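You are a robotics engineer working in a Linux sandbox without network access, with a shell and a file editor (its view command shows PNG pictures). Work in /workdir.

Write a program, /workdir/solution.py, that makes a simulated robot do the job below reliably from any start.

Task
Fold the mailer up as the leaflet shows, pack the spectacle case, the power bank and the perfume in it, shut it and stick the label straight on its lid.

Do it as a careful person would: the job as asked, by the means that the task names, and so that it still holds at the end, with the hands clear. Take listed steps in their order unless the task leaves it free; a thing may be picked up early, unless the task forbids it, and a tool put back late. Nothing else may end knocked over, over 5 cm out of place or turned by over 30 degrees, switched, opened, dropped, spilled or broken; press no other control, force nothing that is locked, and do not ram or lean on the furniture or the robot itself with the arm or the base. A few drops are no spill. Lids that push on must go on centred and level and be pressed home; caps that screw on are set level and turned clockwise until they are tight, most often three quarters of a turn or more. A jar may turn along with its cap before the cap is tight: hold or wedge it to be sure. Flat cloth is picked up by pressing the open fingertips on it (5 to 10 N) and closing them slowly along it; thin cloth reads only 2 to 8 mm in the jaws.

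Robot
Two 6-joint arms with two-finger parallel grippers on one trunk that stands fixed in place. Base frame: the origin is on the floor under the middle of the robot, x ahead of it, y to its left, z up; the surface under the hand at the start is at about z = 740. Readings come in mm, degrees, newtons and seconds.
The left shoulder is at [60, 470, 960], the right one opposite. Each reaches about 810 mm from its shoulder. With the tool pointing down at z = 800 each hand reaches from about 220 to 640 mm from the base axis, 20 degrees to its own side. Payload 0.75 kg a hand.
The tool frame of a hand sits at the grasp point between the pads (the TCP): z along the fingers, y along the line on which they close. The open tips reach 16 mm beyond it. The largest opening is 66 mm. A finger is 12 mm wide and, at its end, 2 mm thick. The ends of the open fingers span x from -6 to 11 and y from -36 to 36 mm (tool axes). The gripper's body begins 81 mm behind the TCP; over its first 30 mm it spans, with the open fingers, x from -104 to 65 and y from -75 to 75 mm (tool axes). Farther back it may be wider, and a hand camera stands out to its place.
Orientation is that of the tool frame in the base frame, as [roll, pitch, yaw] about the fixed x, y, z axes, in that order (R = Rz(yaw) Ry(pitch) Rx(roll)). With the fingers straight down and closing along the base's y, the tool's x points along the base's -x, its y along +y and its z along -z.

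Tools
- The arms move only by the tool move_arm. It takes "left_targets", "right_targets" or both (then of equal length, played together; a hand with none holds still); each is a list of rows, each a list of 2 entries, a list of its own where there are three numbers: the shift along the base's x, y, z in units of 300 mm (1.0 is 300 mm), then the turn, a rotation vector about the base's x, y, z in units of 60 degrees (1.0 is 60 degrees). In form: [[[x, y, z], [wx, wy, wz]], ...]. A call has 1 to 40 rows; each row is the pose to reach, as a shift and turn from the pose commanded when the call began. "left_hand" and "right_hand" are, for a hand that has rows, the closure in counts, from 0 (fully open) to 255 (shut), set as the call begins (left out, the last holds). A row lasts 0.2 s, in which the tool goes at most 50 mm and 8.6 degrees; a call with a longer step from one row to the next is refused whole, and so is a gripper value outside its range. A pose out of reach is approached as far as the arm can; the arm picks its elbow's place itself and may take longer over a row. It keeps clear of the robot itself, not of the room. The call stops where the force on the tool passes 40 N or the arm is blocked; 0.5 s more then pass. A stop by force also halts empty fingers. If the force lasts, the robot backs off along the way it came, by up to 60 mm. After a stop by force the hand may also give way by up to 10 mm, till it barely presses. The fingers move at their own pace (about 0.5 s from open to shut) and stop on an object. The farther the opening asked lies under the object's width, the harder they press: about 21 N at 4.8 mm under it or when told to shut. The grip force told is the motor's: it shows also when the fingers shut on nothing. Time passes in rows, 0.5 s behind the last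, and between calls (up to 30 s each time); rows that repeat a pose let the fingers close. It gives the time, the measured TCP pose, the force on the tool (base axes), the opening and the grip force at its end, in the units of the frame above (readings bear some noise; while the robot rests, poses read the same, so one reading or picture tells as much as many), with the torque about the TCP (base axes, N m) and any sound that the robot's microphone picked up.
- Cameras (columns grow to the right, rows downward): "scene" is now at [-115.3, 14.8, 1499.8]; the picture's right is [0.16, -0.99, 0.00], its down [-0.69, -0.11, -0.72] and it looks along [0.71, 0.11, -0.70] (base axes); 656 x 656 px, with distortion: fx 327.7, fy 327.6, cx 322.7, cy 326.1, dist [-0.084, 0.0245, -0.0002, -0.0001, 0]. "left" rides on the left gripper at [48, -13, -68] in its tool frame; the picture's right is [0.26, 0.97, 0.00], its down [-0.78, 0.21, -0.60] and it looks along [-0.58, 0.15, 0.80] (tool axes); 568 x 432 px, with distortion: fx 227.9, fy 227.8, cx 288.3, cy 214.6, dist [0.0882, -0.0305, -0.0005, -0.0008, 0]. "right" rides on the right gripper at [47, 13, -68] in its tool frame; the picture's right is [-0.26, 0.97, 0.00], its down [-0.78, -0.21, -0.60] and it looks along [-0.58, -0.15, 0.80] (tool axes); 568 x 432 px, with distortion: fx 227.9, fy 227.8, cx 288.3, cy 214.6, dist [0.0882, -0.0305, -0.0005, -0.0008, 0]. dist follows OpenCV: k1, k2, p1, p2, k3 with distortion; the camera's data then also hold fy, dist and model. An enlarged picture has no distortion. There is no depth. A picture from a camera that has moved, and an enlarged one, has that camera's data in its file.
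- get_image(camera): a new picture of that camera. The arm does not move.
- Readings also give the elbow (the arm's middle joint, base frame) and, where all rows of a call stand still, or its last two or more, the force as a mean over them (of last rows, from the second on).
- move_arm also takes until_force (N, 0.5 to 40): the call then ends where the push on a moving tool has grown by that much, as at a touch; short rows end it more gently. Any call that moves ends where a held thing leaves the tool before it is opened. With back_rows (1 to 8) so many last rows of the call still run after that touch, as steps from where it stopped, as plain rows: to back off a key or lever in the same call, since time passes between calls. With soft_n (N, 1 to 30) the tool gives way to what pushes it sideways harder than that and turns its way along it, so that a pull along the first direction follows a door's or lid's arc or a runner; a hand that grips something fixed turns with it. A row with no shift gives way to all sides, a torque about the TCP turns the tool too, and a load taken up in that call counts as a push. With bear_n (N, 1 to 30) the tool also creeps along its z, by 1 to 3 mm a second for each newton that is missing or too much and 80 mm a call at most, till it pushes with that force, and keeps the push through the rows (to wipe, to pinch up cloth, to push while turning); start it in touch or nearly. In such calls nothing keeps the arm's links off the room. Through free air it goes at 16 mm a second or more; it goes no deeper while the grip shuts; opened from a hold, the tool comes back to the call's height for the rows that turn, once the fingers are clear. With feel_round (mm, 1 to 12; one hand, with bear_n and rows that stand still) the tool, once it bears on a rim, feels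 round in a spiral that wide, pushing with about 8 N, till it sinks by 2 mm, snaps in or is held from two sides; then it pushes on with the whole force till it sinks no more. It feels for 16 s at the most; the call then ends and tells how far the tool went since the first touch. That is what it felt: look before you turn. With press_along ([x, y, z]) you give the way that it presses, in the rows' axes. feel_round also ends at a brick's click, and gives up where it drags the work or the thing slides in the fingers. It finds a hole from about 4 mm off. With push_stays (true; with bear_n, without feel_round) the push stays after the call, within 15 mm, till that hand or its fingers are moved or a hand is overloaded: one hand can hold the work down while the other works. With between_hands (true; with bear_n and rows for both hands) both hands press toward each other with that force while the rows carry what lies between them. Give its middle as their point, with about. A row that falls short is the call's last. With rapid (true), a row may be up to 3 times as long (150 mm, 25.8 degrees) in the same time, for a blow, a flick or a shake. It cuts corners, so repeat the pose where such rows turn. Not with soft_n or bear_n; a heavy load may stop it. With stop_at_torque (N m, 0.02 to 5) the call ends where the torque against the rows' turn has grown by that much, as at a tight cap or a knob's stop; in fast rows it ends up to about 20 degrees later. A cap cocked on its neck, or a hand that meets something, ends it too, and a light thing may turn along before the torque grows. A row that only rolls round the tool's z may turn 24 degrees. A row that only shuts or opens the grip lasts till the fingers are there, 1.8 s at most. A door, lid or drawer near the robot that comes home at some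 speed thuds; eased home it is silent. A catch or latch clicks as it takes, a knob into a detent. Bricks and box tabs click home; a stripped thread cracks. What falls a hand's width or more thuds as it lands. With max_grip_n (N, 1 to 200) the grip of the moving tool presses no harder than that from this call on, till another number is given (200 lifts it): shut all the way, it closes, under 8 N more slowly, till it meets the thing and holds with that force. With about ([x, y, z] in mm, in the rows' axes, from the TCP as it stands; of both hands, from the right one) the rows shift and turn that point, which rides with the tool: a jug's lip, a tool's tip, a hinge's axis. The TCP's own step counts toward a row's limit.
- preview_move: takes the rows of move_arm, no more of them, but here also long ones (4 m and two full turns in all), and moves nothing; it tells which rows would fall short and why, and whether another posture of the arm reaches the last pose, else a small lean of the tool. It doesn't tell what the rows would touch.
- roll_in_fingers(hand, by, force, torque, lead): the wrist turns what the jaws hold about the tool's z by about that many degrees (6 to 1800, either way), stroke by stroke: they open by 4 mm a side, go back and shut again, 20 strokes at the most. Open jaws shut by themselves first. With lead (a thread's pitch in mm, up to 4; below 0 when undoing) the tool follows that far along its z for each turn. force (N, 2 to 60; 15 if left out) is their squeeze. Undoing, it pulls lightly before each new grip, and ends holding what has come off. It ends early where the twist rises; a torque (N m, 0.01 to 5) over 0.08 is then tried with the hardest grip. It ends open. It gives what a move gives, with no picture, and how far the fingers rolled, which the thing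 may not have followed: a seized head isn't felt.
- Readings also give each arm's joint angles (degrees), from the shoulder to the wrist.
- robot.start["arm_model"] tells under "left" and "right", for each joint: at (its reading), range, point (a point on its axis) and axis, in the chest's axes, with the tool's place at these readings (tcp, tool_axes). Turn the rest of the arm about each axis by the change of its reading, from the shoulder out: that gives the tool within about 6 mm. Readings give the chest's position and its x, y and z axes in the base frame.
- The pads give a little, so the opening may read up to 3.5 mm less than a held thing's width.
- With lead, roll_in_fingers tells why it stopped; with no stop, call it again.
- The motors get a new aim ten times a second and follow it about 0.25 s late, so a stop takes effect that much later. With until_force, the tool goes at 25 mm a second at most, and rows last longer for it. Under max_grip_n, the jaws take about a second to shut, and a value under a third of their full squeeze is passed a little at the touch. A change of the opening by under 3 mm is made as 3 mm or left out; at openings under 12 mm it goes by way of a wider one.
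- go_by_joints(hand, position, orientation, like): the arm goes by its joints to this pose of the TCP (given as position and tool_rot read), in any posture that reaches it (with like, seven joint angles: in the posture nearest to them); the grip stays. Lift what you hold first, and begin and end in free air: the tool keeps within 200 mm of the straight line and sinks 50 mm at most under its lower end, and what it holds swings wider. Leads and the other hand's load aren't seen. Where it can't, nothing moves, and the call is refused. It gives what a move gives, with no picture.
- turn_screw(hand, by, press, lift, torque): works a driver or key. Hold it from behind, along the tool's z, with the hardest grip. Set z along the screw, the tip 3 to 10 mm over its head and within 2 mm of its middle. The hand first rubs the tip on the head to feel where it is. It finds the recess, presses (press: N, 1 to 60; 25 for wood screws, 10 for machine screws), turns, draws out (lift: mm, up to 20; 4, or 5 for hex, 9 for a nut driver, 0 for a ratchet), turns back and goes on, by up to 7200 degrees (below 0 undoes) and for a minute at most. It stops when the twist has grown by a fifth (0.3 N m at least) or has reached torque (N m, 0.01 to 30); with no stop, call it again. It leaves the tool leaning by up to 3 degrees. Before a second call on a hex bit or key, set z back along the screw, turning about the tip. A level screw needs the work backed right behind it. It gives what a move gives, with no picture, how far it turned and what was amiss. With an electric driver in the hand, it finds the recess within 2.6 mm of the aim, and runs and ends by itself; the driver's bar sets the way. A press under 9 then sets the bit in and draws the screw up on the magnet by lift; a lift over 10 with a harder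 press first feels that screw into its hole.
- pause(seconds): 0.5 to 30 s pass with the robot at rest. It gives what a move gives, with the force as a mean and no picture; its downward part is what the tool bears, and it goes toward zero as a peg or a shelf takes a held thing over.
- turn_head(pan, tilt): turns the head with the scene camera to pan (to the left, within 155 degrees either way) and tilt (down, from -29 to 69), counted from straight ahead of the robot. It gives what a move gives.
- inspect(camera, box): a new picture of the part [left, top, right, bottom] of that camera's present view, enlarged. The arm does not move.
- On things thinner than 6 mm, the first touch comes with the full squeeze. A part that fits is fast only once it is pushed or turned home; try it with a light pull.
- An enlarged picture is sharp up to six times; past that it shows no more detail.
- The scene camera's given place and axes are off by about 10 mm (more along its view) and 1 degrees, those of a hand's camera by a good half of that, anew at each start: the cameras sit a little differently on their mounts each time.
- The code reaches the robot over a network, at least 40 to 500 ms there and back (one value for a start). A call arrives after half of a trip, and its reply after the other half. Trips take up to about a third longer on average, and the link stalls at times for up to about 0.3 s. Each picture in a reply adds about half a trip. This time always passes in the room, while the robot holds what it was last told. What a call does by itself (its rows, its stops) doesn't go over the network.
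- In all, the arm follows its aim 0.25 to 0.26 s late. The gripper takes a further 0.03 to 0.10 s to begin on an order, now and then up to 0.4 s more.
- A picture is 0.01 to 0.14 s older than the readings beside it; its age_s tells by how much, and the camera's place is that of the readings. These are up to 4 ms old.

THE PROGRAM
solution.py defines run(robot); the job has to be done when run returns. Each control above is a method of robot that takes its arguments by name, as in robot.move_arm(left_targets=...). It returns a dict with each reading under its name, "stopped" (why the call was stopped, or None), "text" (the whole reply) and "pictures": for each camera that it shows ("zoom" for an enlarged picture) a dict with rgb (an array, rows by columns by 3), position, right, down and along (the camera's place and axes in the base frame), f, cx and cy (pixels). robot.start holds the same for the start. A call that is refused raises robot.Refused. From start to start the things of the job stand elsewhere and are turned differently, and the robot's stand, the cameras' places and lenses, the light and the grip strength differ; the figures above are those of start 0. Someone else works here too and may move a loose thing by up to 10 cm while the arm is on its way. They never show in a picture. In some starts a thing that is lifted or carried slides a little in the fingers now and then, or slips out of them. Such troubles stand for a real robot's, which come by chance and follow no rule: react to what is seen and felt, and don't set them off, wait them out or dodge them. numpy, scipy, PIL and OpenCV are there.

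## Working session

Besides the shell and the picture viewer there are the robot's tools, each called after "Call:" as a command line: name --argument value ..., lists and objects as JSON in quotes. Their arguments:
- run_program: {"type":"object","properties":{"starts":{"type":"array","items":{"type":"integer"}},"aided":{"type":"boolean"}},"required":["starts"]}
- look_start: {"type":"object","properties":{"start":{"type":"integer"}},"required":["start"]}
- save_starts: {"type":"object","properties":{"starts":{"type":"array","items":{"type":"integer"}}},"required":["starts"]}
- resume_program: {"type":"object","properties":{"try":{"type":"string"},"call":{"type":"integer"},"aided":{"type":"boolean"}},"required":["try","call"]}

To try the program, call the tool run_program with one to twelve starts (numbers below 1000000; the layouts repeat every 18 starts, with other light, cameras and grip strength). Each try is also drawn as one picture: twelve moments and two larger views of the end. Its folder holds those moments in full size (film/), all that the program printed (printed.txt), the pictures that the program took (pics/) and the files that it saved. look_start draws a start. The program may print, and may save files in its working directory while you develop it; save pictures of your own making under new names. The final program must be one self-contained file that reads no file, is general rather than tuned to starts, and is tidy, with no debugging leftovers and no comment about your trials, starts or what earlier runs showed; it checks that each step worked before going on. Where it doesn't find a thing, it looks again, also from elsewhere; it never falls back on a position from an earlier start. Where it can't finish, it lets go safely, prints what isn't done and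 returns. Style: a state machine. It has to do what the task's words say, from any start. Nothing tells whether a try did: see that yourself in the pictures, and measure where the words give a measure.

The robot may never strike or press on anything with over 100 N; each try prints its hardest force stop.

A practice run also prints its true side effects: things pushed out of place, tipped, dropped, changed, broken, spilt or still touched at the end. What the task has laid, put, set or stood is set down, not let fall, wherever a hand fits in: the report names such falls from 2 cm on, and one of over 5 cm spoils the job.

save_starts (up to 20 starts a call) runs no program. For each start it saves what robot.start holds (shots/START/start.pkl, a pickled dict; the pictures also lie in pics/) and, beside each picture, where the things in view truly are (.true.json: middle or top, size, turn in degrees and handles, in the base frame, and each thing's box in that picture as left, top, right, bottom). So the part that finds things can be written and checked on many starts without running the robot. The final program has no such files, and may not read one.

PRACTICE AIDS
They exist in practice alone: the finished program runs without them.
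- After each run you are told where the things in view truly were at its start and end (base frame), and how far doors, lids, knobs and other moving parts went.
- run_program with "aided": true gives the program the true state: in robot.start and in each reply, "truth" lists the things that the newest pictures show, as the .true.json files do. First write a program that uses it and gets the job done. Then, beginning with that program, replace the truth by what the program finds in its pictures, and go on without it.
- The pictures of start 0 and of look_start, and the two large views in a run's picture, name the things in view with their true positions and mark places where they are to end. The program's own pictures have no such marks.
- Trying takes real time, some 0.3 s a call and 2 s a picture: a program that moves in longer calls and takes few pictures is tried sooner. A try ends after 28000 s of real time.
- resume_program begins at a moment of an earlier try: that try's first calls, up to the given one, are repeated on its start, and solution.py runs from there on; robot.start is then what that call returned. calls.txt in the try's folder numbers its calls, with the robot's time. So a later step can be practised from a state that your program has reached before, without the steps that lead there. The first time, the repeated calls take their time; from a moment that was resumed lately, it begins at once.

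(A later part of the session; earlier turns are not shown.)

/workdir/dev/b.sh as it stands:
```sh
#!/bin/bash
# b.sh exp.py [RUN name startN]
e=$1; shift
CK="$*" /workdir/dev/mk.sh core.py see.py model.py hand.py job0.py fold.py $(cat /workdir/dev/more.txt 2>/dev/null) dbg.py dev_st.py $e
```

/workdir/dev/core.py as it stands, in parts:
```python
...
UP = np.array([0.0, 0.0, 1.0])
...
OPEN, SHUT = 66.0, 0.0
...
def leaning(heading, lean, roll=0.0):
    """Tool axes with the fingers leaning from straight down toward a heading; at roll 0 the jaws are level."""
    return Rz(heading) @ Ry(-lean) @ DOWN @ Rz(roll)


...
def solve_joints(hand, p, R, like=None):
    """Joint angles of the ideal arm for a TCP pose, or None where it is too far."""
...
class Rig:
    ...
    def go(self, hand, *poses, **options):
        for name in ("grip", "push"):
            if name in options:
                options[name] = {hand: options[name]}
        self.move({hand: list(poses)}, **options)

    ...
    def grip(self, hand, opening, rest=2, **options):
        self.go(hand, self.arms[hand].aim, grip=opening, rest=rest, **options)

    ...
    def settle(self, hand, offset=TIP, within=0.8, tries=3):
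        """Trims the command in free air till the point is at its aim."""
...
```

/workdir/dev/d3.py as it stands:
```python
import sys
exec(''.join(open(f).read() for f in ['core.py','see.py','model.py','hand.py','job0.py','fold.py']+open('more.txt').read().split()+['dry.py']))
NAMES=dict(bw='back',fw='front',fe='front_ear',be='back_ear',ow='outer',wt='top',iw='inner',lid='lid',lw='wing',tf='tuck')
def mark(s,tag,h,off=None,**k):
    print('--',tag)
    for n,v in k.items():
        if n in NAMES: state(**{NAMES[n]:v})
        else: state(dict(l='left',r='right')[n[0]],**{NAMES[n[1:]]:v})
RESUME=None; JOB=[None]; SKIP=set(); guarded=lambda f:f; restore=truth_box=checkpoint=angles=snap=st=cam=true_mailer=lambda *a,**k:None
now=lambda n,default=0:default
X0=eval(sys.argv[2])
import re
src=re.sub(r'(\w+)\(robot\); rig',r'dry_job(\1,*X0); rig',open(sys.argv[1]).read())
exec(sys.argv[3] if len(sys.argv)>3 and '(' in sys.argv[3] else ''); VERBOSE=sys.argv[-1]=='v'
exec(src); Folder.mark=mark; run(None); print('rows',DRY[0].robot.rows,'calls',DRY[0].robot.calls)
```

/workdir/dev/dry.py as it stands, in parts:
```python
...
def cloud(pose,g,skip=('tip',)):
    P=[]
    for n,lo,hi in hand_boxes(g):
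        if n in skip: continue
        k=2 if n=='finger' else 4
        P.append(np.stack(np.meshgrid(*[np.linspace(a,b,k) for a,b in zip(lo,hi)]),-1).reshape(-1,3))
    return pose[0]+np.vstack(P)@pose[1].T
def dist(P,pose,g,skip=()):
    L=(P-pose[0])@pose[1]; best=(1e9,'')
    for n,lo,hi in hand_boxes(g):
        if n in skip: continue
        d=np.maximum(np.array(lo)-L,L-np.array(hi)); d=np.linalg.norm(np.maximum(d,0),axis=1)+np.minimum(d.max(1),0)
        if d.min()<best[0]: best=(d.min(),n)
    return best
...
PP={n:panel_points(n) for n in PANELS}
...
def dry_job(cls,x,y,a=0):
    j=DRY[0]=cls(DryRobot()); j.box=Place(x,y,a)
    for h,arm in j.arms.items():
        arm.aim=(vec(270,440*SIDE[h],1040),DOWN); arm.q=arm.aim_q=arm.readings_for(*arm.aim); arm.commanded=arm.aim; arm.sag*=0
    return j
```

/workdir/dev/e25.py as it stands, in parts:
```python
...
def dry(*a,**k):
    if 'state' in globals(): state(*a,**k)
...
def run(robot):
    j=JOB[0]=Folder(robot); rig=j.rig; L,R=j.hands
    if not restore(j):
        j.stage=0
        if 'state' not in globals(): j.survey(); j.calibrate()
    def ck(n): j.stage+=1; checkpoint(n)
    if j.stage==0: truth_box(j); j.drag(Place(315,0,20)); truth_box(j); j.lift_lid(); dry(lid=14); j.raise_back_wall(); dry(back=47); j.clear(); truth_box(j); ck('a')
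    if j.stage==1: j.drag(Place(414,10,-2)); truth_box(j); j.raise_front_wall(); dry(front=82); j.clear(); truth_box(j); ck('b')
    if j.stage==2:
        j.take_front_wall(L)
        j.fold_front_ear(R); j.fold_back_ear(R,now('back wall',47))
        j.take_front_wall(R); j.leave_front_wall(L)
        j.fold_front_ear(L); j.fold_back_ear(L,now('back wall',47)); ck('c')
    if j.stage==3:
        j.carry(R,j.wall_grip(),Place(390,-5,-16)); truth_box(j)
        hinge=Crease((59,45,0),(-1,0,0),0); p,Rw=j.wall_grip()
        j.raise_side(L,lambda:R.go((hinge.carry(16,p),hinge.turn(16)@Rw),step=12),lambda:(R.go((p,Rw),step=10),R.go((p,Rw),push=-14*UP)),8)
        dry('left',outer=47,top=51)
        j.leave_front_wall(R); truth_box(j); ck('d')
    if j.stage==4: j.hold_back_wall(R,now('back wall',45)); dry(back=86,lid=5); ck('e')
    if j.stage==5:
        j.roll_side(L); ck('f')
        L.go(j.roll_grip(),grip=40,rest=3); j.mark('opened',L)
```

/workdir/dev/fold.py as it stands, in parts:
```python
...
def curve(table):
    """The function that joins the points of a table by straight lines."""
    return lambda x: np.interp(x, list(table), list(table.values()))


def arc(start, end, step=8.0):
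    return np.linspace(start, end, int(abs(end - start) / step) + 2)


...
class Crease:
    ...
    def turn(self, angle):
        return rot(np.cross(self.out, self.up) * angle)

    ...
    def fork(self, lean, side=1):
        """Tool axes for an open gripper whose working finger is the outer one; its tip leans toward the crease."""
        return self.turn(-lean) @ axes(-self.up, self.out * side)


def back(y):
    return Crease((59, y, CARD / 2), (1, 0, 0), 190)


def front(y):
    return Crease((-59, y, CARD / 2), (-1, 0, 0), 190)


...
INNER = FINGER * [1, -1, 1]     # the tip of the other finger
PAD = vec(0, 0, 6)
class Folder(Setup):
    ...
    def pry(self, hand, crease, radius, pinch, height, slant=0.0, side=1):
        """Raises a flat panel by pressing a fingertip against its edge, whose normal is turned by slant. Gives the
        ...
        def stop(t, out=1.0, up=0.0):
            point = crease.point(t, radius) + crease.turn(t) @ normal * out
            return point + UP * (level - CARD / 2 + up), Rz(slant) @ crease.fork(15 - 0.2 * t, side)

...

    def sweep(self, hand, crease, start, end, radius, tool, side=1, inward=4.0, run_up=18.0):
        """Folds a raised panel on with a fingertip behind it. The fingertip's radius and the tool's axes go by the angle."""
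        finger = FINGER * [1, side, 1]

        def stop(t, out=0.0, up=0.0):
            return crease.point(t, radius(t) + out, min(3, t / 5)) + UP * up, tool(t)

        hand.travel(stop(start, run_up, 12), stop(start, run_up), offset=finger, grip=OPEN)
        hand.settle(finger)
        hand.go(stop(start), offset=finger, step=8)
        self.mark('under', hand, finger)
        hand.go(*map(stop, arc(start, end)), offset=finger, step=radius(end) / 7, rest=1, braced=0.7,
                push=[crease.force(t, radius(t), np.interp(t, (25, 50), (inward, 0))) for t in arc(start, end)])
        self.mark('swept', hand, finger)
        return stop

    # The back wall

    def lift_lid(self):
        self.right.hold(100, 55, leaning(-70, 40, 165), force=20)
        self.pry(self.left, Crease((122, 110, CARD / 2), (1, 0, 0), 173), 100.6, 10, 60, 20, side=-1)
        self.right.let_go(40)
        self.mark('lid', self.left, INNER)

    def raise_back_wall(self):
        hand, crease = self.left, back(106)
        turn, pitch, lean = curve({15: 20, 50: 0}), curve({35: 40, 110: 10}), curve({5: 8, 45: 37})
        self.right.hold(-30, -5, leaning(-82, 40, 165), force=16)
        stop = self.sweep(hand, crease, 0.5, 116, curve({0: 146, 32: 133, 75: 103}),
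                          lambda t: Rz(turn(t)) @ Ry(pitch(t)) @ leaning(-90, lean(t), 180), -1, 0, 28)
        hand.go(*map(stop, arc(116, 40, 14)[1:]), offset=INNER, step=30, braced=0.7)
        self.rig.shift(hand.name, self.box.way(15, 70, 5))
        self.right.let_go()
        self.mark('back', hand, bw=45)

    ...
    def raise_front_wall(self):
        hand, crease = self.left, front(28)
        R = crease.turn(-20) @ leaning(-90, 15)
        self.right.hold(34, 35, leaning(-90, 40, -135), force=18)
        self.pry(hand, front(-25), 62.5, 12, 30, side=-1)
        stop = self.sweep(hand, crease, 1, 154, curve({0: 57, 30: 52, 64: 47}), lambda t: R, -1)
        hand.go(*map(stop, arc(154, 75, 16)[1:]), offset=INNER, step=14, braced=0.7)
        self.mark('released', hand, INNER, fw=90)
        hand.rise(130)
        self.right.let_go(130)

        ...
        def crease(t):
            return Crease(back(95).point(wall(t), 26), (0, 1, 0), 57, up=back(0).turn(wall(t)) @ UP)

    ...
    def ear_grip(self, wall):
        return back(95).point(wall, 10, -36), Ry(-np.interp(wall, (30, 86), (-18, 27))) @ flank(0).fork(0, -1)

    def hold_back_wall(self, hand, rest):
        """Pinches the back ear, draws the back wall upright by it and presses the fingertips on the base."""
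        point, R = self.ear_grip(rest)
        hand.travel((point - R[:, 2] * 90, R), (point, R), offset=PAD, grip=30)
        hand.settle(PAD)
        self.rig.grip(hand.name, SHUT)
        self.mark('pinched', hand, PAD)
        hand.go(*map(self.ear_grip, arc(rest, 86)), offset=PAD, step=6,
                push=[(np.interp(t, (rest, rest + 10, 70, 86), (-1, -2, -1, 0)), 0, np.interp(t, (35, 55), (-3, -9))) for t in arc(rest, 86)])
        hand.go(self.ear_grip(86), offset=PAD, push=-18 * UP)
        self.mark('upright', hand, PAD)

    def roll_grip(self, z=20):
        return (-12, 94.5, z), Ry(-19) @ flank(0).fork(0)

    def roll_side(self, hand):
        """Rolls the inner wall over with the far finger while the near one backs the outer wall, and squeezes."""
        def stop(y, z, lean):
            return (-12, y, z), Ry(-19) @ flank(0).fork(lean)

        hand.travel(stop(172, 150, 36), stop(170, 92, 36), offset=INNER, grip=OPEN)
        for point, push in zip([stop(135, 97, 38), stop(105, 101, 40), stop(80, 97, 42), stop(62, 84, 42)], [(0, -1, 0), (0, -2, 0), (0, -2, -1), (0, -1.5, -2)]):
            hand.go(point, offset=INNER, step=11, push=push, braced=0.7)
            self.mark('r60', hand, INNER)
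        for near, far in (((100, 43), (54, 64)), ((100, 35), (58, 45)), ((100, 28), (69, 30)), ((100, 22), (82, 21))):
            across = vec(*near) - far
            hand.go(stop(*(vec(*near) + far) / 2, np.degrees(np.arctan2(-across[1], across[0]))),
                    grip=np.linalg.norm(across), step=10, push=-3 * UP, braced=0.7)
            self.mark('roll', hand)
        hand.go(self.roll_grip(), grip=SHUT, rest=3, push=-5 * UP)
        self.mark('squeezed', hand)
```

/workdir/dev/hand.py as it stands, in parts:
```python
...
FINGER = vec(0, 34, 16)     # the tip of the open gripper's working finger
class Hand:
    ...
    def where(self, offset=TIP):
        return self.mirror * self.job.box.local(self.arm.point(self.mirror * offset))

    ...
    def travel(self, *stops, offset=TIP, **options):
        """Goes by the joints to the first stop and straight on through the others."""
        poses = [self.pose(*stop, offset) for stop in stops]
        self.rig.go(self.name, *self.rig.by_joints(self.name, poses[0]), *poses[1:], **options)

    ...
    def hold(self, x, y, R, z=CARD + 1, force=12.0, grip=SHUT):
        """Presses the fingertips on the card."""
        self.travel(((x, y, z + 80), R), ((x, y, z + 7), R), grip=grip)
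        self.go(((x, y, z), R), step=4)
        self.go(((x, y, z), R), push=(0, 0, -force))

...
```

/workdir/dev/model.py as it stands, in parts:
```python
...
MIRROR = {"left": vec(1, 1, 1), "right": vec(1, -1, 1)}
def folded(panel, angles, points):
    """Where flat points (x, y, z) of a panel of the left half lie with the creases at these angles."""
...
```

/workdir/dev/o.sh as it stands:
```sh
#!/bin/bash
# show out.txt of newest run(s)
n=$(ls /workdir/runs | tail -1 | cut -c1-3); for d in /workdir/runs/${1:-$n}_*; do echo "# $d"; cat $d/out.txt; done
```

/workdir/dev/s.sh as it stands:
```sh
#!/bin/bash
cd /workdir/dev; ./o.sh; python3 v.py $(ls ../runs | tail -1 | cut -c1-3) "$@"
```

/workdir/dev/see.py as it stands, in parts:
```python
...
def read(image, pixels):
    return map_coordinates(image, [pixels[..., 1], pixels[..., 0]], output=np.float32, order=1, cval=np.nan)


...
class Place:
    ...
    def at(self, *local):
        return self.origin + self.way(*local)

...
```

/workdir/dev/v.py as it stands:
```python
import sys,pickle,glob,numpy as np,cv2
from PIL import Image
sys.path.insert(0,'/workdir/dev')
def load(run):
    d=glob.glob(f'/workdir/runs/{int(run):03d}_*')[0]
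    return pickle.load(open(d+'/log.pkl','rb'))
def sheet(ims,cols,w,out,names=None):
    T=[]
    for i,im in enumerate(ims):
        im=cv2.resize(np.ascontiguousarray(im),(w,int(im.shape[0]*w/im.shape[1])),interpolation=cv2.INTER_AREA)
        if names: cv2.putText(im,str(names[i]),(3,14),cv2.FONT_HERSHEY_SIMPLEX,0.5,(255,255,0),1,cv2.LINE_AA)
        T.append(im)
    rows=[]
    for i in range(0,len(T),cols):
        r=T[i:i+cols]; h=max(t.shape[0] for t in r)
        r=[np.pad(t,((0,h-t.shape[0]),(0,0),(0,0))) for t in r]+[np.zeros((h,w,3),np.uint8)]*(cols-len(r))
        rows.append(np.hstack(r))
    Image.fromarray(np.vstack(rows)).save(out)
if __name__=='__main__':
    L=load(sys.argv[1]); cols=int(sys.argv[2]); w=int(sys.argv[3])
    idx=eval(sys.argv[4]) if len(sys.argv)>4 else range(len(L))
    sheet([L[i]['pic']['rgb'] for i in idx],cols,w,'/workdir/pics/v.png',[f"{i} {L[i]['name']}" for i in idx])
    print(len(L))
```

Call:
resume_program --try "041_start5" --call 212 --aided true

```text
start 5: the program ran to its end; ended at 363 s after 16 calls; force stops 0; side effects: lp box is still touched; lp box right back ear is still touched; lp box left inner is still touched; picture: runs/044_start5/film.png
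truly, at the start (base frame, mm): mailer middle [298.0, 5.0, 741.0], turned -68.0 degrees; spectacle case middle [339.0, 521.0, 753.0], turned 92.0 degrees; mailer inside top [302.0, 6.0, 743.0], turned -68.0 degrees; power bank middle [429.0, 335.0, 750.0], turned 102.0 degrees; perfume middle [271.0, 335.0, 753.0], turned -89.0 degrees; label middle [349.0, -355.0, 815.0], turned -51.0 degrees; mailer right outer wall middle [346.0, -116.0, 741.0], turned to -0.0 degrees (shut 90.0, open 0.0); mailer back wall middle [383.0, 38.0, 741.0], turned to -0.0 degrees (shut 90.0, open 0.0); mailer right back ear middle [426.0, -75.0, 741.0], turned to 0.0 degrees (shut 90.0, open 0.0); mailer right wall top middle [359.0, -148.0, 741.0], turned to 0.0 degrees (shut 90.0, open 0.0); mailer front wall middle [214.0, -28.0, 741.0], turned to 0.0 degrees (shut 90.0, open 0.0); mailer right front ear middle [260.0, -141.0, 741.0], turned to -0.0 degrees (shut 90.0, open 0.0); mailer right inner wall middle [372.0, -180.0, 741.0], turned to 0.0 degrees (shut 90.0, open 0.0); mailer right lid wing middle [506.0, -31.0, 741.0], turned to 0.0 degrees (shut 90.0, open 0.0); mailer lid middle [465.0, 71.0, 741.0], turned to -0.0 degrees (shut 90.0, open 0.0); mailer left back ear middle [336.0, 151.0, 741.0], turned to 0.0 degrees (shut 90.0, open 0.0)
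truly, at the end (base frame, mm): mailer middle [404.0, -25.0, 742.0], turned -111.0 degrees; spectacle case middle [339.0, 521.0, 753.0], turned 92.0 degrees; mailer inside top [408.0, -27.0, 744.0], turned -111.0 degrees; power bank middle [429.0, 335.0, 750.0], turned 102.0 degrees; perfume middle [271.0, 335.0, 753.0], turned -89.0 degrees; label middle [349.0, -355.0, 815.0], turned -51.0 degrees; mailer right back ear middle [400.0, -126.0, 772.0], turned to 89.8 degrees (shut 90.0, open 0.0); mailer left inner wall middle [456.0, 107.0, 826.0], turned to 12.5 degrees (shut 90.0, open 0.0); mailer right outer wall middle [357.0, -146.0, 742.0], turned to 0.8 degrees (shut 90.0, open 0.0); mailer left wall top middle [456.0, 107.0, 792.0], turned to 33.6 degrees (shut 90.0, open 0.0); mailer right wall top middle [344.0, -179.0, 742.0], turned to 0.1 degrees (shut 90.0, open 0.0); mailer left outer wall middle [448.0, 87.0, 765.0], turned to 45.8 degrees (shut 90.0, open 0.0); mailer left front ear middle [400.0, 79.0, 779.0], turned to 87.4 degrees (shut 90.0, open 0.0); mailer back wall middle [459.0, -47.0, 774.0], turned to 89.6 degrees (shut 90.0, open 0.0); mailer left lid wing middle [493.0, 57.0, 863.0], turned to 7.3 degrees (shut 90.0, open 0.0); mailer right inner wall middle [332.0, -211.0, 742.0], turned to -0.1 degrees (shut 90.0, open 0.0)
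truly, parts that move: mailer right outer wall turns from 90 (shut) to 0 (open) degrees: -0 at the start, -0 to 1.1 on the way, 0.8 at the end; mailer back wall turns from 90 (shut) to 0 (open) degrees: -0 at the start, -0 to 99.8 on the way, 89.6 at the end; mailer right back ear turns from 90 (shut) to 0 (open) degrees: 0 at the start, -2.7 to 163.6 on the way, 89.8 at the end; mailer right wall top turns from 90 (shut) to 0 (open) degrees: 0 at the start, 0 to 0.2 on the way, 0.1 at the end; mailer front wall turns from 90 (shut) to 0 (open) degrees: 0 at the start, 0 to 144.4 on the way, 74.7 at the end; mailer right front ear turns from 90 (shut) to 0 (open) degrees: -0 at the start, -35.9 to 164.9 on the way, 87.9 at the end; mailer right inner wall turns from 90 (shut) to 0 (open) degrees: 0 at the start, -0.1 to 0 on the way, -0.1 at the end; mailer right lid wing turns from 90 (shut) to 0 (open) degrees: 0 at the start, 0 to 0.1 on the way, 0.1 at the end
```

```bash
cd /workdir/dev; ./s.sh 4 400 | sed 's/[a-z]*=-\?[0-9]*? //g'
```

```text
# /workdir/runs/044_start5
pinched r [46.6 94.3 36.9] F [-2.4  3.2  1.1] g 2.0 bw=35 liw=16 lwt=29 lid=5 rbe=90 rfe=88 [390. -16. -15.] t 0
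upright r [24.2 94.9 14.1] F [-0.6 -0.5 24.7] g 2.0 bw=90 fw=75 liw=16 llw=6 rbe=90 rfe=88 [390. -16. -16.] t 0
## checkpoint e 222 356.5
r60 l [ -7.  144.5  98.2] F [-4.3  6.1  1.7] g 65.3 bw=90 lfe=87 liw=16 llw=6 low=46 lwt=30 rbe=90 rfe=88 [390. -16. -16.] t 0
r60 l [  8.  141.2 101.1] F [-6.9 18.1  6.4] g 63.9 bw=90 lfe=87 liw=14 llw=6 low=46 lwt=32 rbe=90 rfe=88 row=1 [397. -19. -19.] t 1
   STOP 228 stopped in row 3 (left hand): the arm was blocked; the commanded pose is now the measured one
TROUBLE stopped in row 3 (left hand): the arm was blocked; the commanded pose is now the measured one
real 53 robot 362.9 calls 228
4
```

View /workdir/pics/v.png

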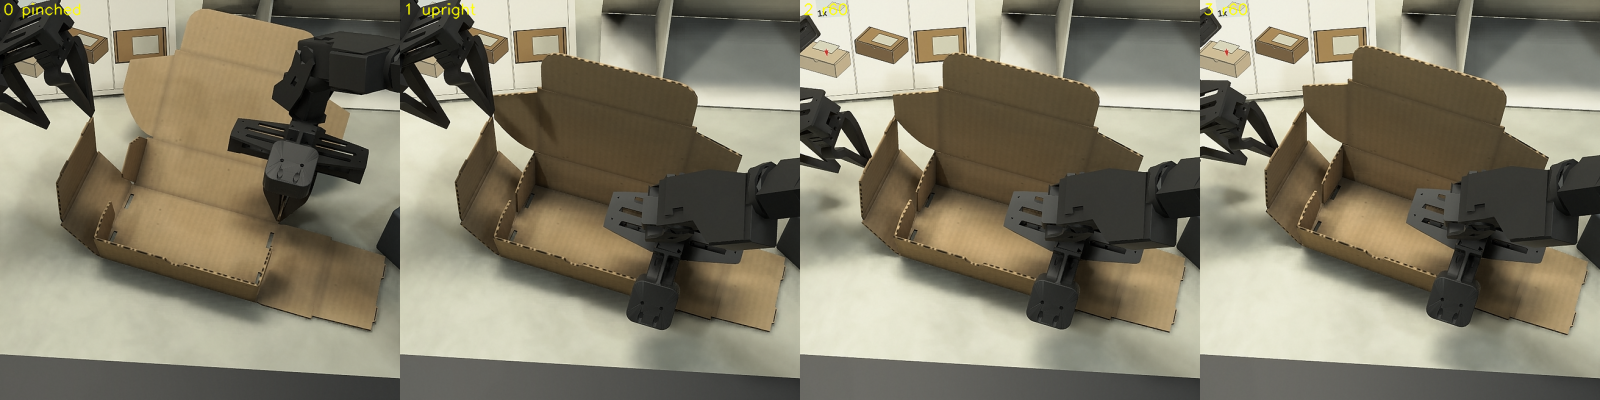

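```bash
cd /workdir/dev
python3 - <<'E'
s=open('fold.py').read()
a=s.index("    def hold_back_wall("); b=s.index("    def roll_grip(")
s=s[:a]+'''    def take_back_ear(self, hand, rest):
        point, R = self.ear_grip(rest)
        hand.travel((point - R[:, 2] * 90, R), (point, R), offset=PAD, grip=30)
        hand.settle(PAD)
        self.rig.grip(hand.name, SHUT)
        self.mark('pinched', hand, PAD)

    def draw_back_wall(self, hand, start, end):
        """Draws the back wall up by its ear; once it is upright, the fingertips press on the base."""
        forward, down = curve({0: 1, 15: 2, 50: 0}), curve({35: 3, 55: 8, 80: 9, 86: 18})
        hand.go(*map(self.ear_grip, arc(start, end)), offset=PAD, step=6,
                push=[(-forward(t - start), 0, -down(t)) for t in arc(start, end)])
        self.mark('drawn', hand, PAD)

'''+s[b:]
s=s.replace("def roll_side(self, hand):","def roll_side(self, hand, raise_wall):")
s=s.replace('''        for point, push in zip([stop(135, 97, 38), stop(105, 101, 40), stop(80, 97, 42), stop(62, 84, 42)], [(0, -1, 0), (0, -2, 0), (0, -2, -1), (0, -1.5, -2)]):
''','''        hand.go(stop(135, 97, 38), stop(112, 101, 40), offset=INNER, step=11, push=(0, -1.5, 0), braced=0.7)
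        self.mark('r112', hand, INNER)
        raise_wall()
        for point, push in zip([stop(80, 97, 42), stop(62, 84, 42)], [(0, -2, -1), (0, -1.5, -2)]):
''')
open('fold.py','w').write(s)
s=open('e25.py').read()
s=s.replace("j.hold_back_wall(R,now('back wall',45)); dry(back=86,lid=5)","w=now('back wall',45); j.take_back_ear(R,w); j.draw_back_wall(R,w,68); dry(back=70,lid=5)").replace("j.roll_side(L)","j.roll_side(L,lambda:(j.draw_back_wall(R,68,86),dry(back=88)))")
open('e25.py','w').write(s)
E
python3 d3.py e25.py 331,29,5 2>&1 | tail -3 | cut -c1-150; ./b.sh e25.py 041 d start5
```

```text
run:27 l n=5 [-12.  94.  20.] [ 53.  37.  94. -20.  35.  51.] l.lid/block=4 l.outer/finger=1 l.inner/rail=-14 l.wing/block=3
-- opened
rows 877 calls 128
resume 041_start5 call 212
```

Call:
resume_program --try "041_start5" --call 212 --aided true

```text
start 5: the program ran to its end; ended at 374 s after 32 calls; force stops 0; side effects: lp box is still touched; lp box right back ear is still touched; lp box right side is still touched; lp box left inner is still touched; picture: runs/045_start5/film.png
truly, at the start (base frame, mm): mailer middle [298.0, 5.0, 741.0], turned -68.0 degrees; spectacle case middle [339.0, 521.0, 753.0], turned 92.0 degrees; mailer inside top [302.0, 6.0, 743.0], turned -68.0 degrees; power bank middle [429.0, 335.0, 750.0], turned 102.0 degrees; perfume middle [271.0, 335.0, 753.0], turned -89.0 degrees; label middle [349.0, -355.0, 815.0], turned -51.0 degrees; mailer right outer wall middle [346.0, -116.0, 741.0], turned to -0.0 degrees (shut 90.0, open 0.0); mailer back wall middle [383.0, 38.0, 741.0], turned to -0.0 degrees (shut 90.0, open 0.0); mailer right back ear middle [426.0, -75.0, 741.0], turned to 0.0 degrees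 (shut 90.0, open 0.0); mailer right wall top middle [359.0, -148.0, 741.0], turned to 0.0 degrees (shut 90.0, open 0.0); mailer front wall middle [214.0, -28.0, 741.0], turned to 0.0 degrees (shut 90.0, open 0.0); mailer right front ear middle [260.0, -141.0, 741.0], turned to -0.0 degrees (shut 90.0, open 0.0); mailer right inner wall middle [372.0, -180.0, 741.0], turned to 0.0 degrees (shut 90.0, open 0.0); mailer right lid wing middle [506.0, -31.0, 741.0], turned to 0.0 degrees (shut 90.0, open 0.0); mailer lid middle [465.0, 71.0, 741.0], turned to -0.0 degrees (shut 90.0, open 0.0); mailer left back ear middle [336.0, 151.0, 741.0], turned to 0.0 degrees (shut 90.0, open 0.0)
truly, at the end (base frame, mm): mailer middle [391.0, -16.0, 741.0], turned -108.0 degrees; spectacle case middle [339.0, 521.0, 753.0], turned 92.0 degrees; mailer inside top [395.0, -18.0, 743.0], turned -108.0 degrees; power bank middle [429.0, 335.0, 750.0], turned 102.0 degrees; perfume middle [271.0, 335.0, 753.0], turned -89.0 degrees; label middle [349.0, -355.0, 815.0], turned -51.0 degrees; mailer right back ear middle [393.0, -117.0, 772.0], turned to 89.0 degrees (shut 90.0, open 0.0); mailer left inner wall middle [416.0, 57.0, 784.0], turned to 105.3 degrees (shut 90.0, open 0.0); mailer left outer wall middle [422.0, 78.0, 773.0], turned to 89.0 degrees (shut 90.0, open 0.0); mailer left front ear middle [383.0, 87.0, 777.0], turned to 89.3 degrees (shut 90.0, open 0.0); mailer left wall top middle [422.0, 76.0, 807.0], turned to 40.3 degrees (shut 90.0, open 0.0); mailer right outer wall middle [350.0, -140.0, 742.0], turned to 0.5 degrees (shut 90.0, open 0.0); mailer left back ear middle [453.0, 64.0, 772.0], turned to 89.5 degrees (shut 90.0, open 0.0); mailer right front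 ear middle [323.0, -95.0, 777.0], turned to 87.9 degrees (shut 90.0, open 0.0); mailer right wall top middle [339.0, -173.0, 742.0], turned to 0.1 degrees (shut 90.0, open 0.0); mailer front wall middle [329.0, 4.0, 772.0], turned to 77.4 degrees (shut 90.0, open 0.0)
truly, parts that move: mailer right outer wall turns from 90 (shut) to 0 (open) degrees: -0 at the start, -0 to 0.6 on the way, 0.5 at the end; mailer back wall turns from 90 (shut) to 0 (open) degrees: -0 at the start, -0 to 62.6 on the way, 62.6 at the end; mailer right back ear turns from 90 (shut) to 0 (open) degrees: 0 at the start, 0 to 89.9 on the way, 89 at the end; mailer right wall top turns from 90 (shut) to 0 (open) degrees: 0 at the start, 0 to 0.1 on the way, 0.1 at the end; mailer front wall turns from 90 (shut) to 0 (open) degrees: 0 at the start, 0 to 77.4 on the way, 77.4 at the end; mailer right front ear turns from 90 (shut) to 0 (open) degrees: -0 at the start, -0 to 87.9 on the way, 87.9 at the end; mailer right inner wall turns from 90 (shut) to 0 (open) degrees: 0 at the start, -0.1 to 0 on the way, -0.1 at the end; mailer right lid wing turns from 90 (shut) to 0 (open) degrees: 0 at the start, 0 to 0.1 on the way, 0.1 at the end
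```

```bash
cd /workdir/dev; ./s.sh 4 400 | sed 's/[a-z]*=-\?[0-9]*? //g'
```

```text
# /workdir/runs/045_start5
pinched r [46.8 95.  35.7] F [ 1.5 -2.3  1.3] g 2.0 bw=35 liw=16 lwt=29 lid=5 rbe=90 rfe=88 [390. -16. -16.] t 0
drawn r [31.2 96.6 27.2] F [ 2.9 -1.8 10.3] g 2.0 bw=62 fw=75 liw=16 lwt=29 rbe=90 rfe=88 [388. -17. -16.] t 0
## checkpoint e 222 355.9
r112 l [-12.2 109.8 101.9] F [-2.7  1.4  1.9] g 65.6 bw=63 lbe=83 lfe=87 liw=16 low=67 lwt=32 rbe=90 rfe=88 [387. -16. -16.] t 0
drawn r [22.4 96.5 14. ] F [ 0.8 -0.6 24.8] g 2.0 lbe=88 lfe=87 liw=16 llw=3 low=67 lwt=32 rbe=89 rfe=88 [387. -16. -16.] t 0
r60 l [-12.8  77.8  96.8] F [-2.6  1.3  2.2] g 65.6 lbe=89 lfe=87 liw=19 llw=4 low=82 lwt=39 rbe=89 rfe=88 [387. -16. -16.] t 0
r60 l [-12.8  60.8  83.4] F [-3.   1.7  3.7] g 66.0 lbe=90 lfe=94 liw=25 llw=4 low=90 lwt=50 rbe=89 rfe=88 [387. -16. -16.] t 0
roll l [-8.8 82.  55.5] F [-0.6  1.3  2. ] g 51.0 lbe=90 lfe=99 liw=40 llw=4 low=90 lwt=60 rbe=89 rfe=88 [387. -16. -16.] t 0
roll l [-9.2 80.1 40.9] F [-2.3  1.9  5.1] g 43.2 lbe=90 lfe=94 liw=81 llw=4 low=90 lwt=47 rbe=89 rfe=88 [387. -16. -16.] t 0
roll l [-3.5 86.7 38. ] F [-4.9  5.5 13.5] g 31.1 lbe=90 lfe=89 liw=104 llw=4 low=89 lwt=39 rbe=89 rfe=88 [389. -16. -17.] t 0
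roll l [ 2.1 90.2 37.8] F [-4.6  5.  15.2] g 27.2 lbe=90 lfe=89 liw=111 llw=4 low=90 lwt=38 rbe=89 rfe=88 [391. -16. -18.] t 0
squeezed l [ 0.8 89.9 37.9] F [ 7.5 -5.6 10.6] g 25.8 lbe=90 lfe=89 liw=112 llw=4 low=89 lwt=39 rbe=89 rfe=88 [391. -16. -18.] t 0
## checkpoint f 242 372.6
opened l [-5.5 89.7 33.3] F [ 0.5 -1.6  1.6] g 40.3 fw=77 lbe=90 lfe=89 liw=105 low=89 lwt=40 rbe=89 rfe=88 [391. -16. -18.] t 0
real 103 robot 374.2 calls 244
12
```

View /workdir/pics/v.png

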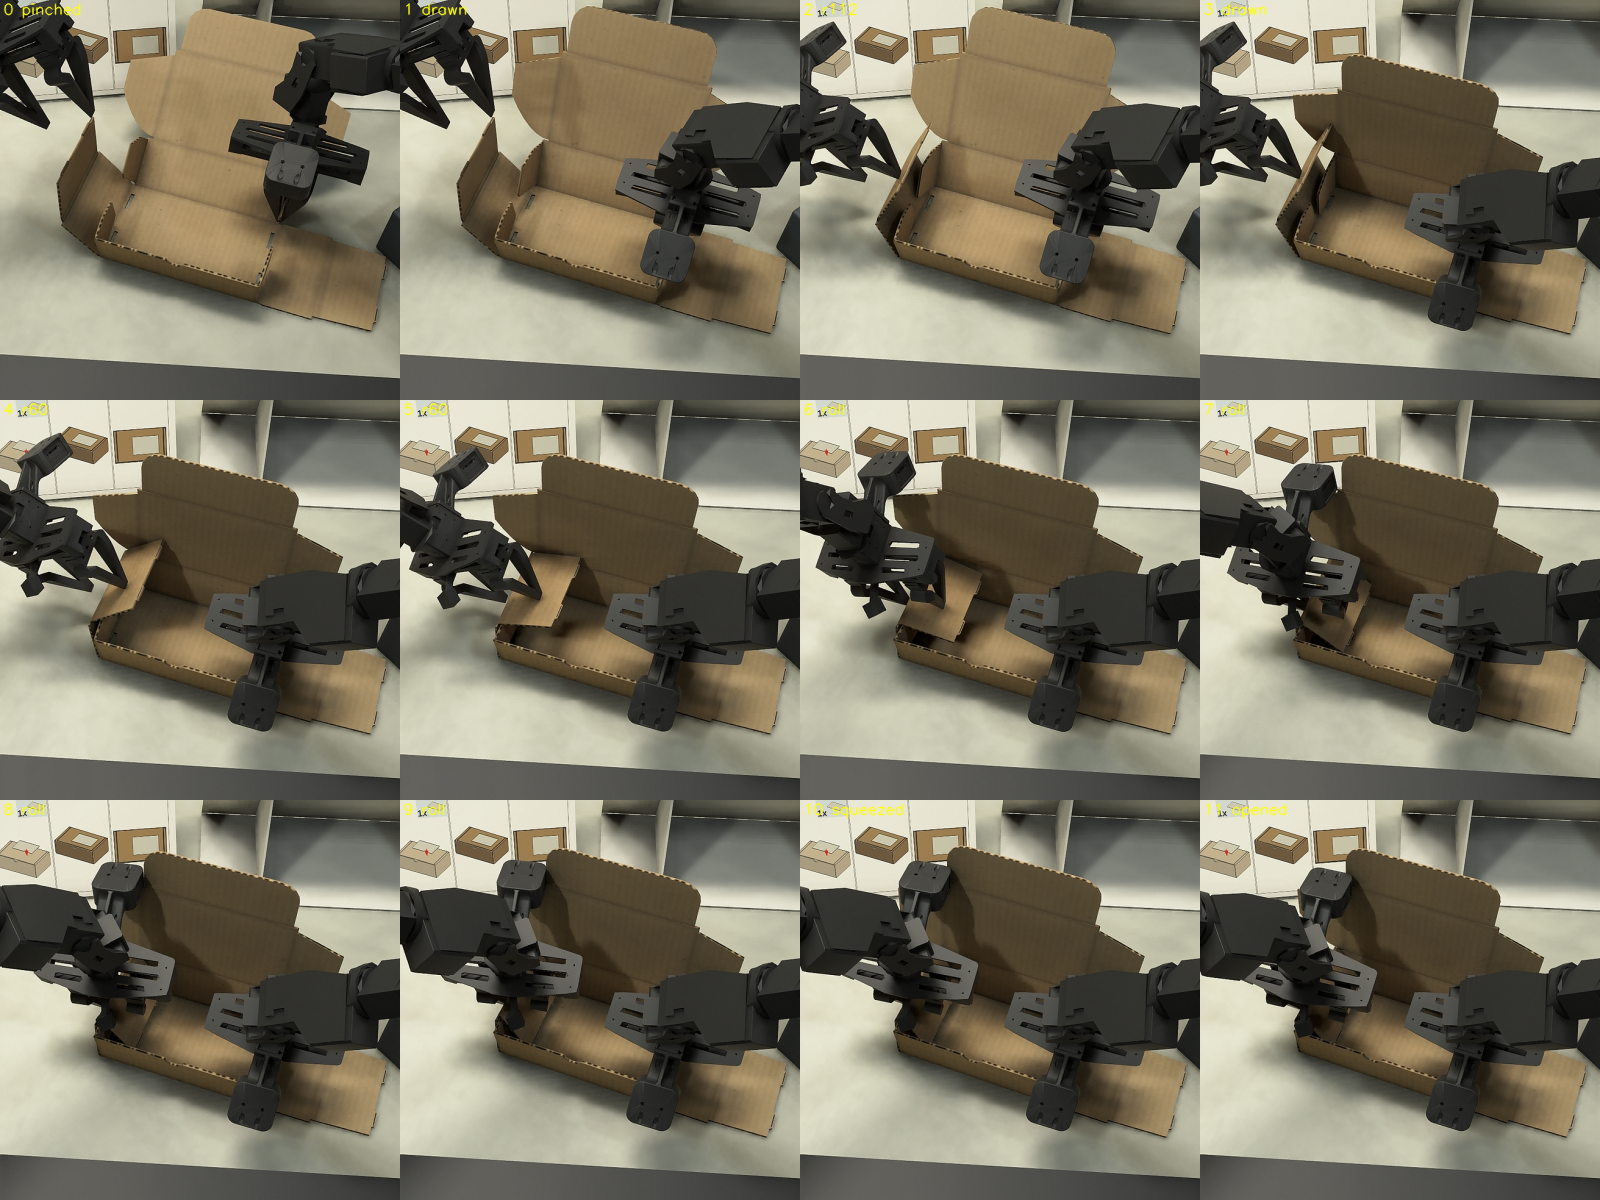

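```bash
cd /workdir/dev
cat > t20.py <<'E'
exec(''.join(open(f).read() for f in ['core.py','see.py','model.py','hand.py','job0.py','fold.py','dry.py']))
j=dry_job(Folder,414,10,-2); L,R=j.hands
cr=front(28); RL=cr.turn(-20)@leaning(-90,15)
Ls=[L.pose(cr.point(t,48,3),RL,INNER) for t in (60,120,170)]
pr=front(-25); Ls+=[L.pose(pr.point(t,62.5),pr.fork(15-0.2*t,-1),INNER) for t in (0,30)]
for x,y in((34,35),(40,50),(40,70)):
 for head,lean,roll in((-90,40,-135),(-90,30,-135),(-90,25,180),(-110,30,180),(-110,35,-150),(-110,30,-120),(-90,30,-90),(-120,30,-90),(-120,30,170),(-90,30,150)):
    pose=R.pose((x,y,4),leaning(head,lean,roll)); q=solve_joints('right',*pose)
    if q is None: continue
    de=min(dist(j.box.at(folded('front ear',{'front':w,'front ear':e},PP['front ear'])*MIRROR['right']),pose,0)[0] for w,e in((90,0),(120,0),(145,-30),(160,-55),(170,-80)))
    db=min(dist(j.box.at(folded(n,{'back':b,'lid':6},PP[n])*MIRROR['right']),pose,0)[0] for n in('back','back ear','lid','wing') for b in(35,48))
    do=[dist(cloud(pose,0),p,66)[0] for p in Ls]
    print(x,y,head,lean,roll,q,'ear',round(de),'back',round(db),'other',np.array(do),'z',round(cloud(pose,0,('tip','finger'))[:,2].min()-740))
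E
python3 t20.py
```

```text
34 35 -90 40 -135 [39. 49. 83. 59. 34. 39.] ear -7 back 5 other [57. 53. 28. 20. 14.] z 19
34 35 -90 30 -135 [41. 50. 76. 36. 38. 62.] ear 2 back 4 other [43. 36. 22. 10.  4.] z 39
34 35 -90 25 180 [ 43.  51.  72.  27.  42. 117.] ear 7 back 3 other [38. 26.  9. -6. -6.] z 52
34 35 -110 30 180 [39. 56. 64. 35. 54. 91.] ear 14 back -9 other [49. 33. 24. 21. 21.] z 39
34 35 -110 35 -150 [38. 56. 66. 42. 53. 55.] ear 14 back -9 other [58. 43. 31. 28. 19.] z 28
34 35 -110 30 -120 [39. 56. 64. 35. 54. 31.] ear 24 back -22 other [53. 19. 20. 27. 18.] z 36
34 35 -90 30 -90 [41. 50. 76. 36. 38. 17.] ear 3 back -7 other [31. 26. -2. 11.  6.] z 39
34 35 -120 30 -90 [39. 60. 56. 34. 63. -5.] ear 23 back -16 other [46. 25.  2. 27. 13.] z 39
34 35 -120 30 170 [39. 60. 56. 34. 63. 95.] ear 22 back -14 other [50. 33. 20. 18. 19.] z 38
34 35 -90 30 150 [ 41.  50.  76.  36.  38. 137.] ear 9 back 2 other [34. 34. -3.  5. -0.] z 40
40 50 -90 40 -135 [37. 49. 84. 60. 35. 36.] ear -1 back 9 other [73. 67. 36. 33. 26.] z 19
40 50 -90 30 -135 [40. 49. 78. 37. 38. 60.] ear 2 back 11 other [58. 50. 28. 21. 17.] z 39
40 50 -90 25 180 [ 41.  50.  75.  28.  42. 114.] ear 12 back -1 other [53. 40. 24.  4.  2.] z 52
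40 50 -110 30 180 [37. 55. 66. 36. 54. 89.] ear 22 back -13 other [65. 49. 30. 34. 32.] z 39
40 50 -110 35 -150 [36. 55. 68. 43. 54. 53.] ear 17 back -4 other [73. 58. 39. 39. 32.] z 28
40 50 -110 30 -120 [37. 55. 66. 36. 54. 29.] ear 18 back -24 other [65. 34. 35. 34. 25.] z 36
40 50 -90 30 -90 [40. 49. 78. 37. 38. 15.] ear 0 back -10 other [47. 41.  4. 24. 20.] z 39
40 50 -120 30 -90 [37. 58. 58. 34. 63. -7.] ear 26 back -19 other [61. 39. 16. 33. 18.] z 39
40 50 -120 30 170 [37. 58. 58. 34. 63. 93.] ear 30 back -17 other [66. 48. 33. 32. 34.] z 38
40 50 -90 30 150 [ 40.  49.  78.  37.  38. 135.] ear 16 back -2 other [49. 41.  5. 14.  6.] z 40
40 70 -90 40 -135 [35. 47. 88. 62. 35. 32.] ear 6 back 9 other [92. 80. 50. 44. 40.] z 19
40 70 -90 30 -135 [38. 47. 83. 40. 37. 55.] ear 12 back 11 other [76. 70. 35. 33. 28.] z 39
40 70 -90 25 180 [ 39.  47.  79.  30.  40. 111.] ear 14 back 3 other [69. 60. 31. 20. 22.] z 52
40 70 -110 30 180 [36. 52. 71. 37. 53. 86.] ear 27 back -13 other [83. 67. 40. 47. 35.] z 39
40 70 -110 35 -150 [34. 53. 73. 44. 53. 49.] ear 23 back -4 other [90. 78. 48. 49. 45.] z 28
40 70 -110 30 -120 [36. 52. 71. 37. 53. 26.] ear 23 back -23 other [77. 54. 42. 39. 36.] z 36
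40 70 -90 30 -90 [38. 47. 83. 40. 37. 10.] ear 7 back -9 other [65. 48. 17. 38. 21.] z 39
40 70 -120 30 -90 [ 35.  56.  64.  35.  61. -10.] ear 30 back -20 other [78. 55. 32. 34. 21.] z 39
40 70 -120 30 170 [35. 56. 64. 35. 61. 90.] ear 36 back -16 other [83. 66. 41. 50. 42.] z 38
40 70 -90 30 150 [ 38.  47.  83.  40.  37. 130.] ear 12 back -2 other [69. 48. 22. 20.  8.] z 40
```

```bash
cd /workdir/dev; python3 - <<'E'
s=open('fold.py').read()
a=s.index("    def sweep("); b=s.index("    # The back wall")
s=s[:a]+'''    def sweep(self, hand, crease, end, radius, tool, side=1, inward=4.0, run_up=18.0):
        """Slips a fingertip under a panel that has been pried up, and folds the panel on. The fingertip's radius and
        the tool's axes go by the angle."""
        finger, level = FINGER * [1, side, 1], 0.0

        def stop(t, out=0.0, up=0.0):
            point = crease.point(t, radius(t) + out, min(3, t / 5))
            return (*point[:2], max(point[2], level) + up), tool(t)

        hand.travel(stop(0, run_up, 20), stop(0, run_up, 6), offset=finger, grip=OPEN)
        hand.go(stop(0, run_up, -1), offset=finger, push=-4 * UP, step=4)
        level = hand.where(finger)[2] + 1.6
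        hand.go(stop(0, run_up), offset=finger)
        hand.settle(finger)
        hand.go(stop(0), offset=finger, step=8, push=UP)
        self.mark('under', hand, finger)
        hand.go(*map(stop, arc(0, end)), offset=finger, step=radius(end) / 7, rest=1, braced=0.7,
                push=[crease.force(t, radius(t), np.interp(t, (25, 50), (inward, 0))) for t in arc(0, end)])
        self.mark('swept', hand, finger)
        return stop

'''+s[b:]
s=s.replace("self.sweep(hand, crease, 0.5, 116,","self.sweep(hand, crease, 120,").replace("arc(116, 40, 14)","arc(120, 40, 14)")
s=s.replace("hand, crease = self.left, back(106)","hand, crease = self.left, back(102)")
a=s.index("        hand, crease = self.left, front(28)"); b=s.index("        self.mark('released'")
s=s[:a]+'''        hand, crease = self.left, front(22)
        R = crease.turn(-20) @ leaning(-90, 15)
        self.right.hold(40, 50, leaning(-96, 31, -135), force=20)
        self.pry(hand, front(-25), 62.5, 12, 30, side=-1)
        stop = self.sweep(hand, crease, 140, curve({0: 56, 30: 52, 64: 48, 140: 48, 170: 52}), lambda t: R, -1)
        for t, force in ((152, 12), (162, 18), (172, 24)):
            hand.go(stop(t), offset=INNER, step=5, push=-force * UP, rest=1)
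            self.mark('pressed', hand, INNER)
        hand.go(*map(stop, arc(165, 75, 16)), offset=INNER, step=14, braced=0.7)
'''+s[b:]
open('fold.py','w').write(s)
E
python3 d3.py e25.py 331,29,5 2>&1 | sed -n '1,/released/p' | cut -c1-130 | grep -v '^pry'; ./b.sh e25.py 041 a start5
```

```text
   pry 0.5/7.0 0.5/0.0 0.5/0.0 0.5/0.0 2.5/0.0 5.5/0.0 10.5/0.0 15.5/-0.0 21.5/0.0 27.5/-0.0 33.5/-0.0 39.5/0.0 45.5/-0.0 51.5/-0.
-- pried
-- lid
sweep:879 l n=2 [209.  93.  22.] [ 22.  57.  63.  40.  77. 139.] items=6
sweep:881 l n=2 [209.  93.  24.] [ 22.  56.  63.  40.  77. 139.] items=6
sweep:883 l n=4 [181.  93.  24.] [ 24.  52.  72.  41.  73. 138.] items=7
-- under
sweep:885 l n=30 [-23. 102.  98.] [ 54.  12. 129.  76.  18.  97.] items=7 l.wing/finger=-0
-- swept
-- back
hold:651 r n=18 [ 40. -50.  11.] [38. 49. 76. 39. 43. 53.] r.wing/block=-3
hold:652 r n=2 [ 40. -50.   4.] [38. 50. 76. 39. 42. 52.] r.lid/rail=6 r.wing/block=-2
hold:653 r n=7 [ 40. -50.   4.] [38. 50. 76. 39. 42. 52.] r.lid/rail=6 r.wing/block=-0
   pry 0.5/7.0 0.5/0.0 0.5/0.0 0.5/0.0 2.5/0.0 5.5/0.0 10.5/-0.0 15.5/-0.0 21.5/-0.0 27.5/-0.0 33.5/0.0
-- pried
-- under
sweep:885 r n=25 [ 40. -50.   4.] [38. 50. 76. 39. 42. 52.] r.lid/rail=6 r.wing/block=-0
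-- swept
-- pressed
-- pressed
-- pressed
raise_front_wall:924 r n=14 [ 40. -50.   4.] [38. 50. 76. 39. 42. 52.] r.lid/rail=6 r.wing/block=-0
-- released
resume 041_start5 call 101
```

Call:
resume_program --try "041_start5" --call 101 --aided true

```text
start 5: the program ran to its end; ended at 220 s after 46 calls; force stops 1, the hardest at 41 N; side effects: lp box is still touched; lp box front is still touched; picture: runs/046_start5/film.png
truly, at the start (base frame, mm): mailer middle [298.0, 5.0, 741.0], turned -68.0 degrees; spectacle case middle [339.0, 521.0, 753.0], turned 92.0 degrees; mailer inside top [302.0, 6.0, 743.0], turned -68.0 degrees; power bank middle [429.0, 335.0, 750.0], turned 102.0 degrees; perfume middle [271.0, 335.0, 753.0], turned -89.0 degrees; label middle [349.0, -355.0, 815.0], turned -51.0 degrees; mailer right outer wall middle [346.0, -116.0, 741.0], turned to -0.0 degrees (shut 90.0, open 0.0); mailer back wall middle [383.0, 38.0, 741.0], turned to -0.0 degrees (shut 90.0, open 0.0); mailer right back ear middle [426.0, -75.0, 741.0], turned to 0.0 degrees (shut 90.0, open 0.0); mailer right wall top middle [359.0, -148.0, 741.0], turned to 0.0 degrees (shut 90.0, open 0.0); mailer front wall middle [214.0, -28.0, 741.0], turned to 0.0 degrees (shut 90.0, open 0.0); mailer right front ear middle [260.0, -141.0, 741.0], turned to -0.0 degrees (shut 90.0, open 0.0); mailer right inner wall middle [372.0, -180.0, 741.0], turned to 0.0 degrees (shut 90.0, open 0.0); mailer right lid wing middle [506.0, -31.0, 741.0], turned to 0.0 degrees (shut 90.0, open 0.0); mailer lid middle [465.0, 71.0, 741.0], turned to -0.0 degrees (shut 90.0, open 0.0); mailer left back ear middle [336.0, 151.0, 741.0], turned to 0.0 degrees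 (shut 90.0, open 0.0)
truly, at the end (base frame, mm): mailer middle [415.0, 2.0, 741.0], turned -94.0 degrees; spectacle case middle [339.0, 521.0, 753.0], turned 92.0 degrees; mailer inside top [419.0, 1.0, 743.0], turned -94.0 degrees; power bank middle [429.0, 335.0, 750.0], turned 102.0 degrees; perfume middle [271.0, 335.0, 753.0], turned -89.0 degrees; label middle [349.0, -355.0, 815.0], turned -51.0 degrees; mailer front wall middle [385.0, 4.0, 752.0], turned to 159.4 degrees (shut 90.0, open 0.0); mailer right back ear middle [488.0, -125.0, 760.0], turned to 0.1 degrees (shut 90.0, open 0.0); mailer back wall middle [499.0, -5.0, 761.0], turned to 38.4 degrees (shut 90.0, open 0.0); mailer right outer wall middle [405.0, -128.0, 742.0], turned to 0.1 degrees (shut 90.0, open 0.0); mailer right front ear middle [368.0, -97.0, 776.0], turned to -74.5 degrees (shut 90.0, open 0.0); mailer left front ear middle [383.0, 106.0, 776.0], turned to -74.5 degrees (shut 90.0, open 0.0); mailer right wall top middle [403.0, -163.0, 742.0], turned to 0.2 degrees (shut 90.0, open 0.0); mailer left outer wall middle [425.0, 131.0, 742.0], turned to 0.1 degrees (shut 90.0, open 0.0); mailer left back ear middle [507.0, 116.0, 760.0], turned to 0.0 degrees (shut 90.0, open 0.0); mailer right lid wing middle [556.0, -120.0, 821.0], turned to 0.1 degrees (shut 90.0, open 0.0)
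truly, parts that move: mailer right outer wall turns from 90 (shut) to 0 (open) degrees: -0 at the start, -0 to 0.1 on the way, 0.1 at the end; mailer back wall turns from 90 (shut) to 0 (open) degrees: -0 at the start, -0 to 99.8 on the way, 38.4 at the end; mailer right back ear turns from 90 (shut) to 0 (open) degrees: 0 at the start, 0 to 0.1 on the way, 0.1 at the end; mailer right wall top turns from 90 (shut) to 0 (open) degrees: 0 at the start, 0 to 0.2 on the way, 0.2 at the end; mailer front wall turns from 90 (shut) to 0 (open) degrees: 0 at the start, 0 to 159.4 on the way, 159.4 at the end; mailer right front ear turns from 90 (shut) to 0 (open) degrees: -0 at the start, -74.8 to -0 on the way, -74.5 at the end; mailer right inner wall turns from 90 (shut) to 0 (open) degrees: 0 at the start, 0 to 0 on the way, -0 at the end; mailer right lid wing turns from 90 (shut) to 0 (open) degrees: 0 at the start, 0 to 0.1 on the way, 0.1 at the end
```

```bash
cd /workdir/dev; ./o.sh | sed 's/[a-z]*=-\?[0-9]*? //g' | cut -c1-170
```

```text
# /workdir/runs/046_start5
box [411.2   4.   -0.6] llw=7 lid=7?
   pry -1.7/8.0 -1.9/6.8 -2.0/4.1 -1.9/3.7 -1.7/1.8 -1.5/-0.9 -1.0/-0.8 -0.0/-0.7 3.6/-0.4 9.1/-0.5 14.0/-0.3 16.9/-0.4 22.4/-0.4 31.9/-0.3
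pried l [-111.4  -21.9   31.9] F [-12.8   3.7   1. ] g 66.0 bw=38 fw=32 lid=6 [410.   0.  -2.] t 0
under l [-131.4   19.8    1.2] F [-11.8  15.6  19.2] g 66.0 bw=38 fw=11 lid=6 [410.   0.  -2.] t 0
swept l [-25.1  23.   31.7] F [-5.1  0.8  6.8] g 66.0 bw=38 fw=135 lfe=-1 rfe=-1 [415.   2.  -4.] t 0
pressed l [-21.2  22.4  25.9] F [-6.2  6.9 20.9] g 65.5 bw=38 fw=145 lfe=-22 rfe=-22 [415.   2.  -4.] t 0
pressed l [-17.6  22.3  20.5] F [-5.5  5.3 26.9] g 64.9 bw=38 fw=156 lfe=-57 rfe=-57 [415.   2.  -4.] t 0
   STOP 147 stopped in row 3 (left hand): the force on the tool passed its limit at 41 N (the readings are from after the stop); the commanded pose is now the measured on
TROUBLE stopped in row 3 (left hand): the force on the tool passed its limit at 41 N (the readings are from after the stop); the commanded pose is now the measured one
real 127 robot 220.1 calls 147
```

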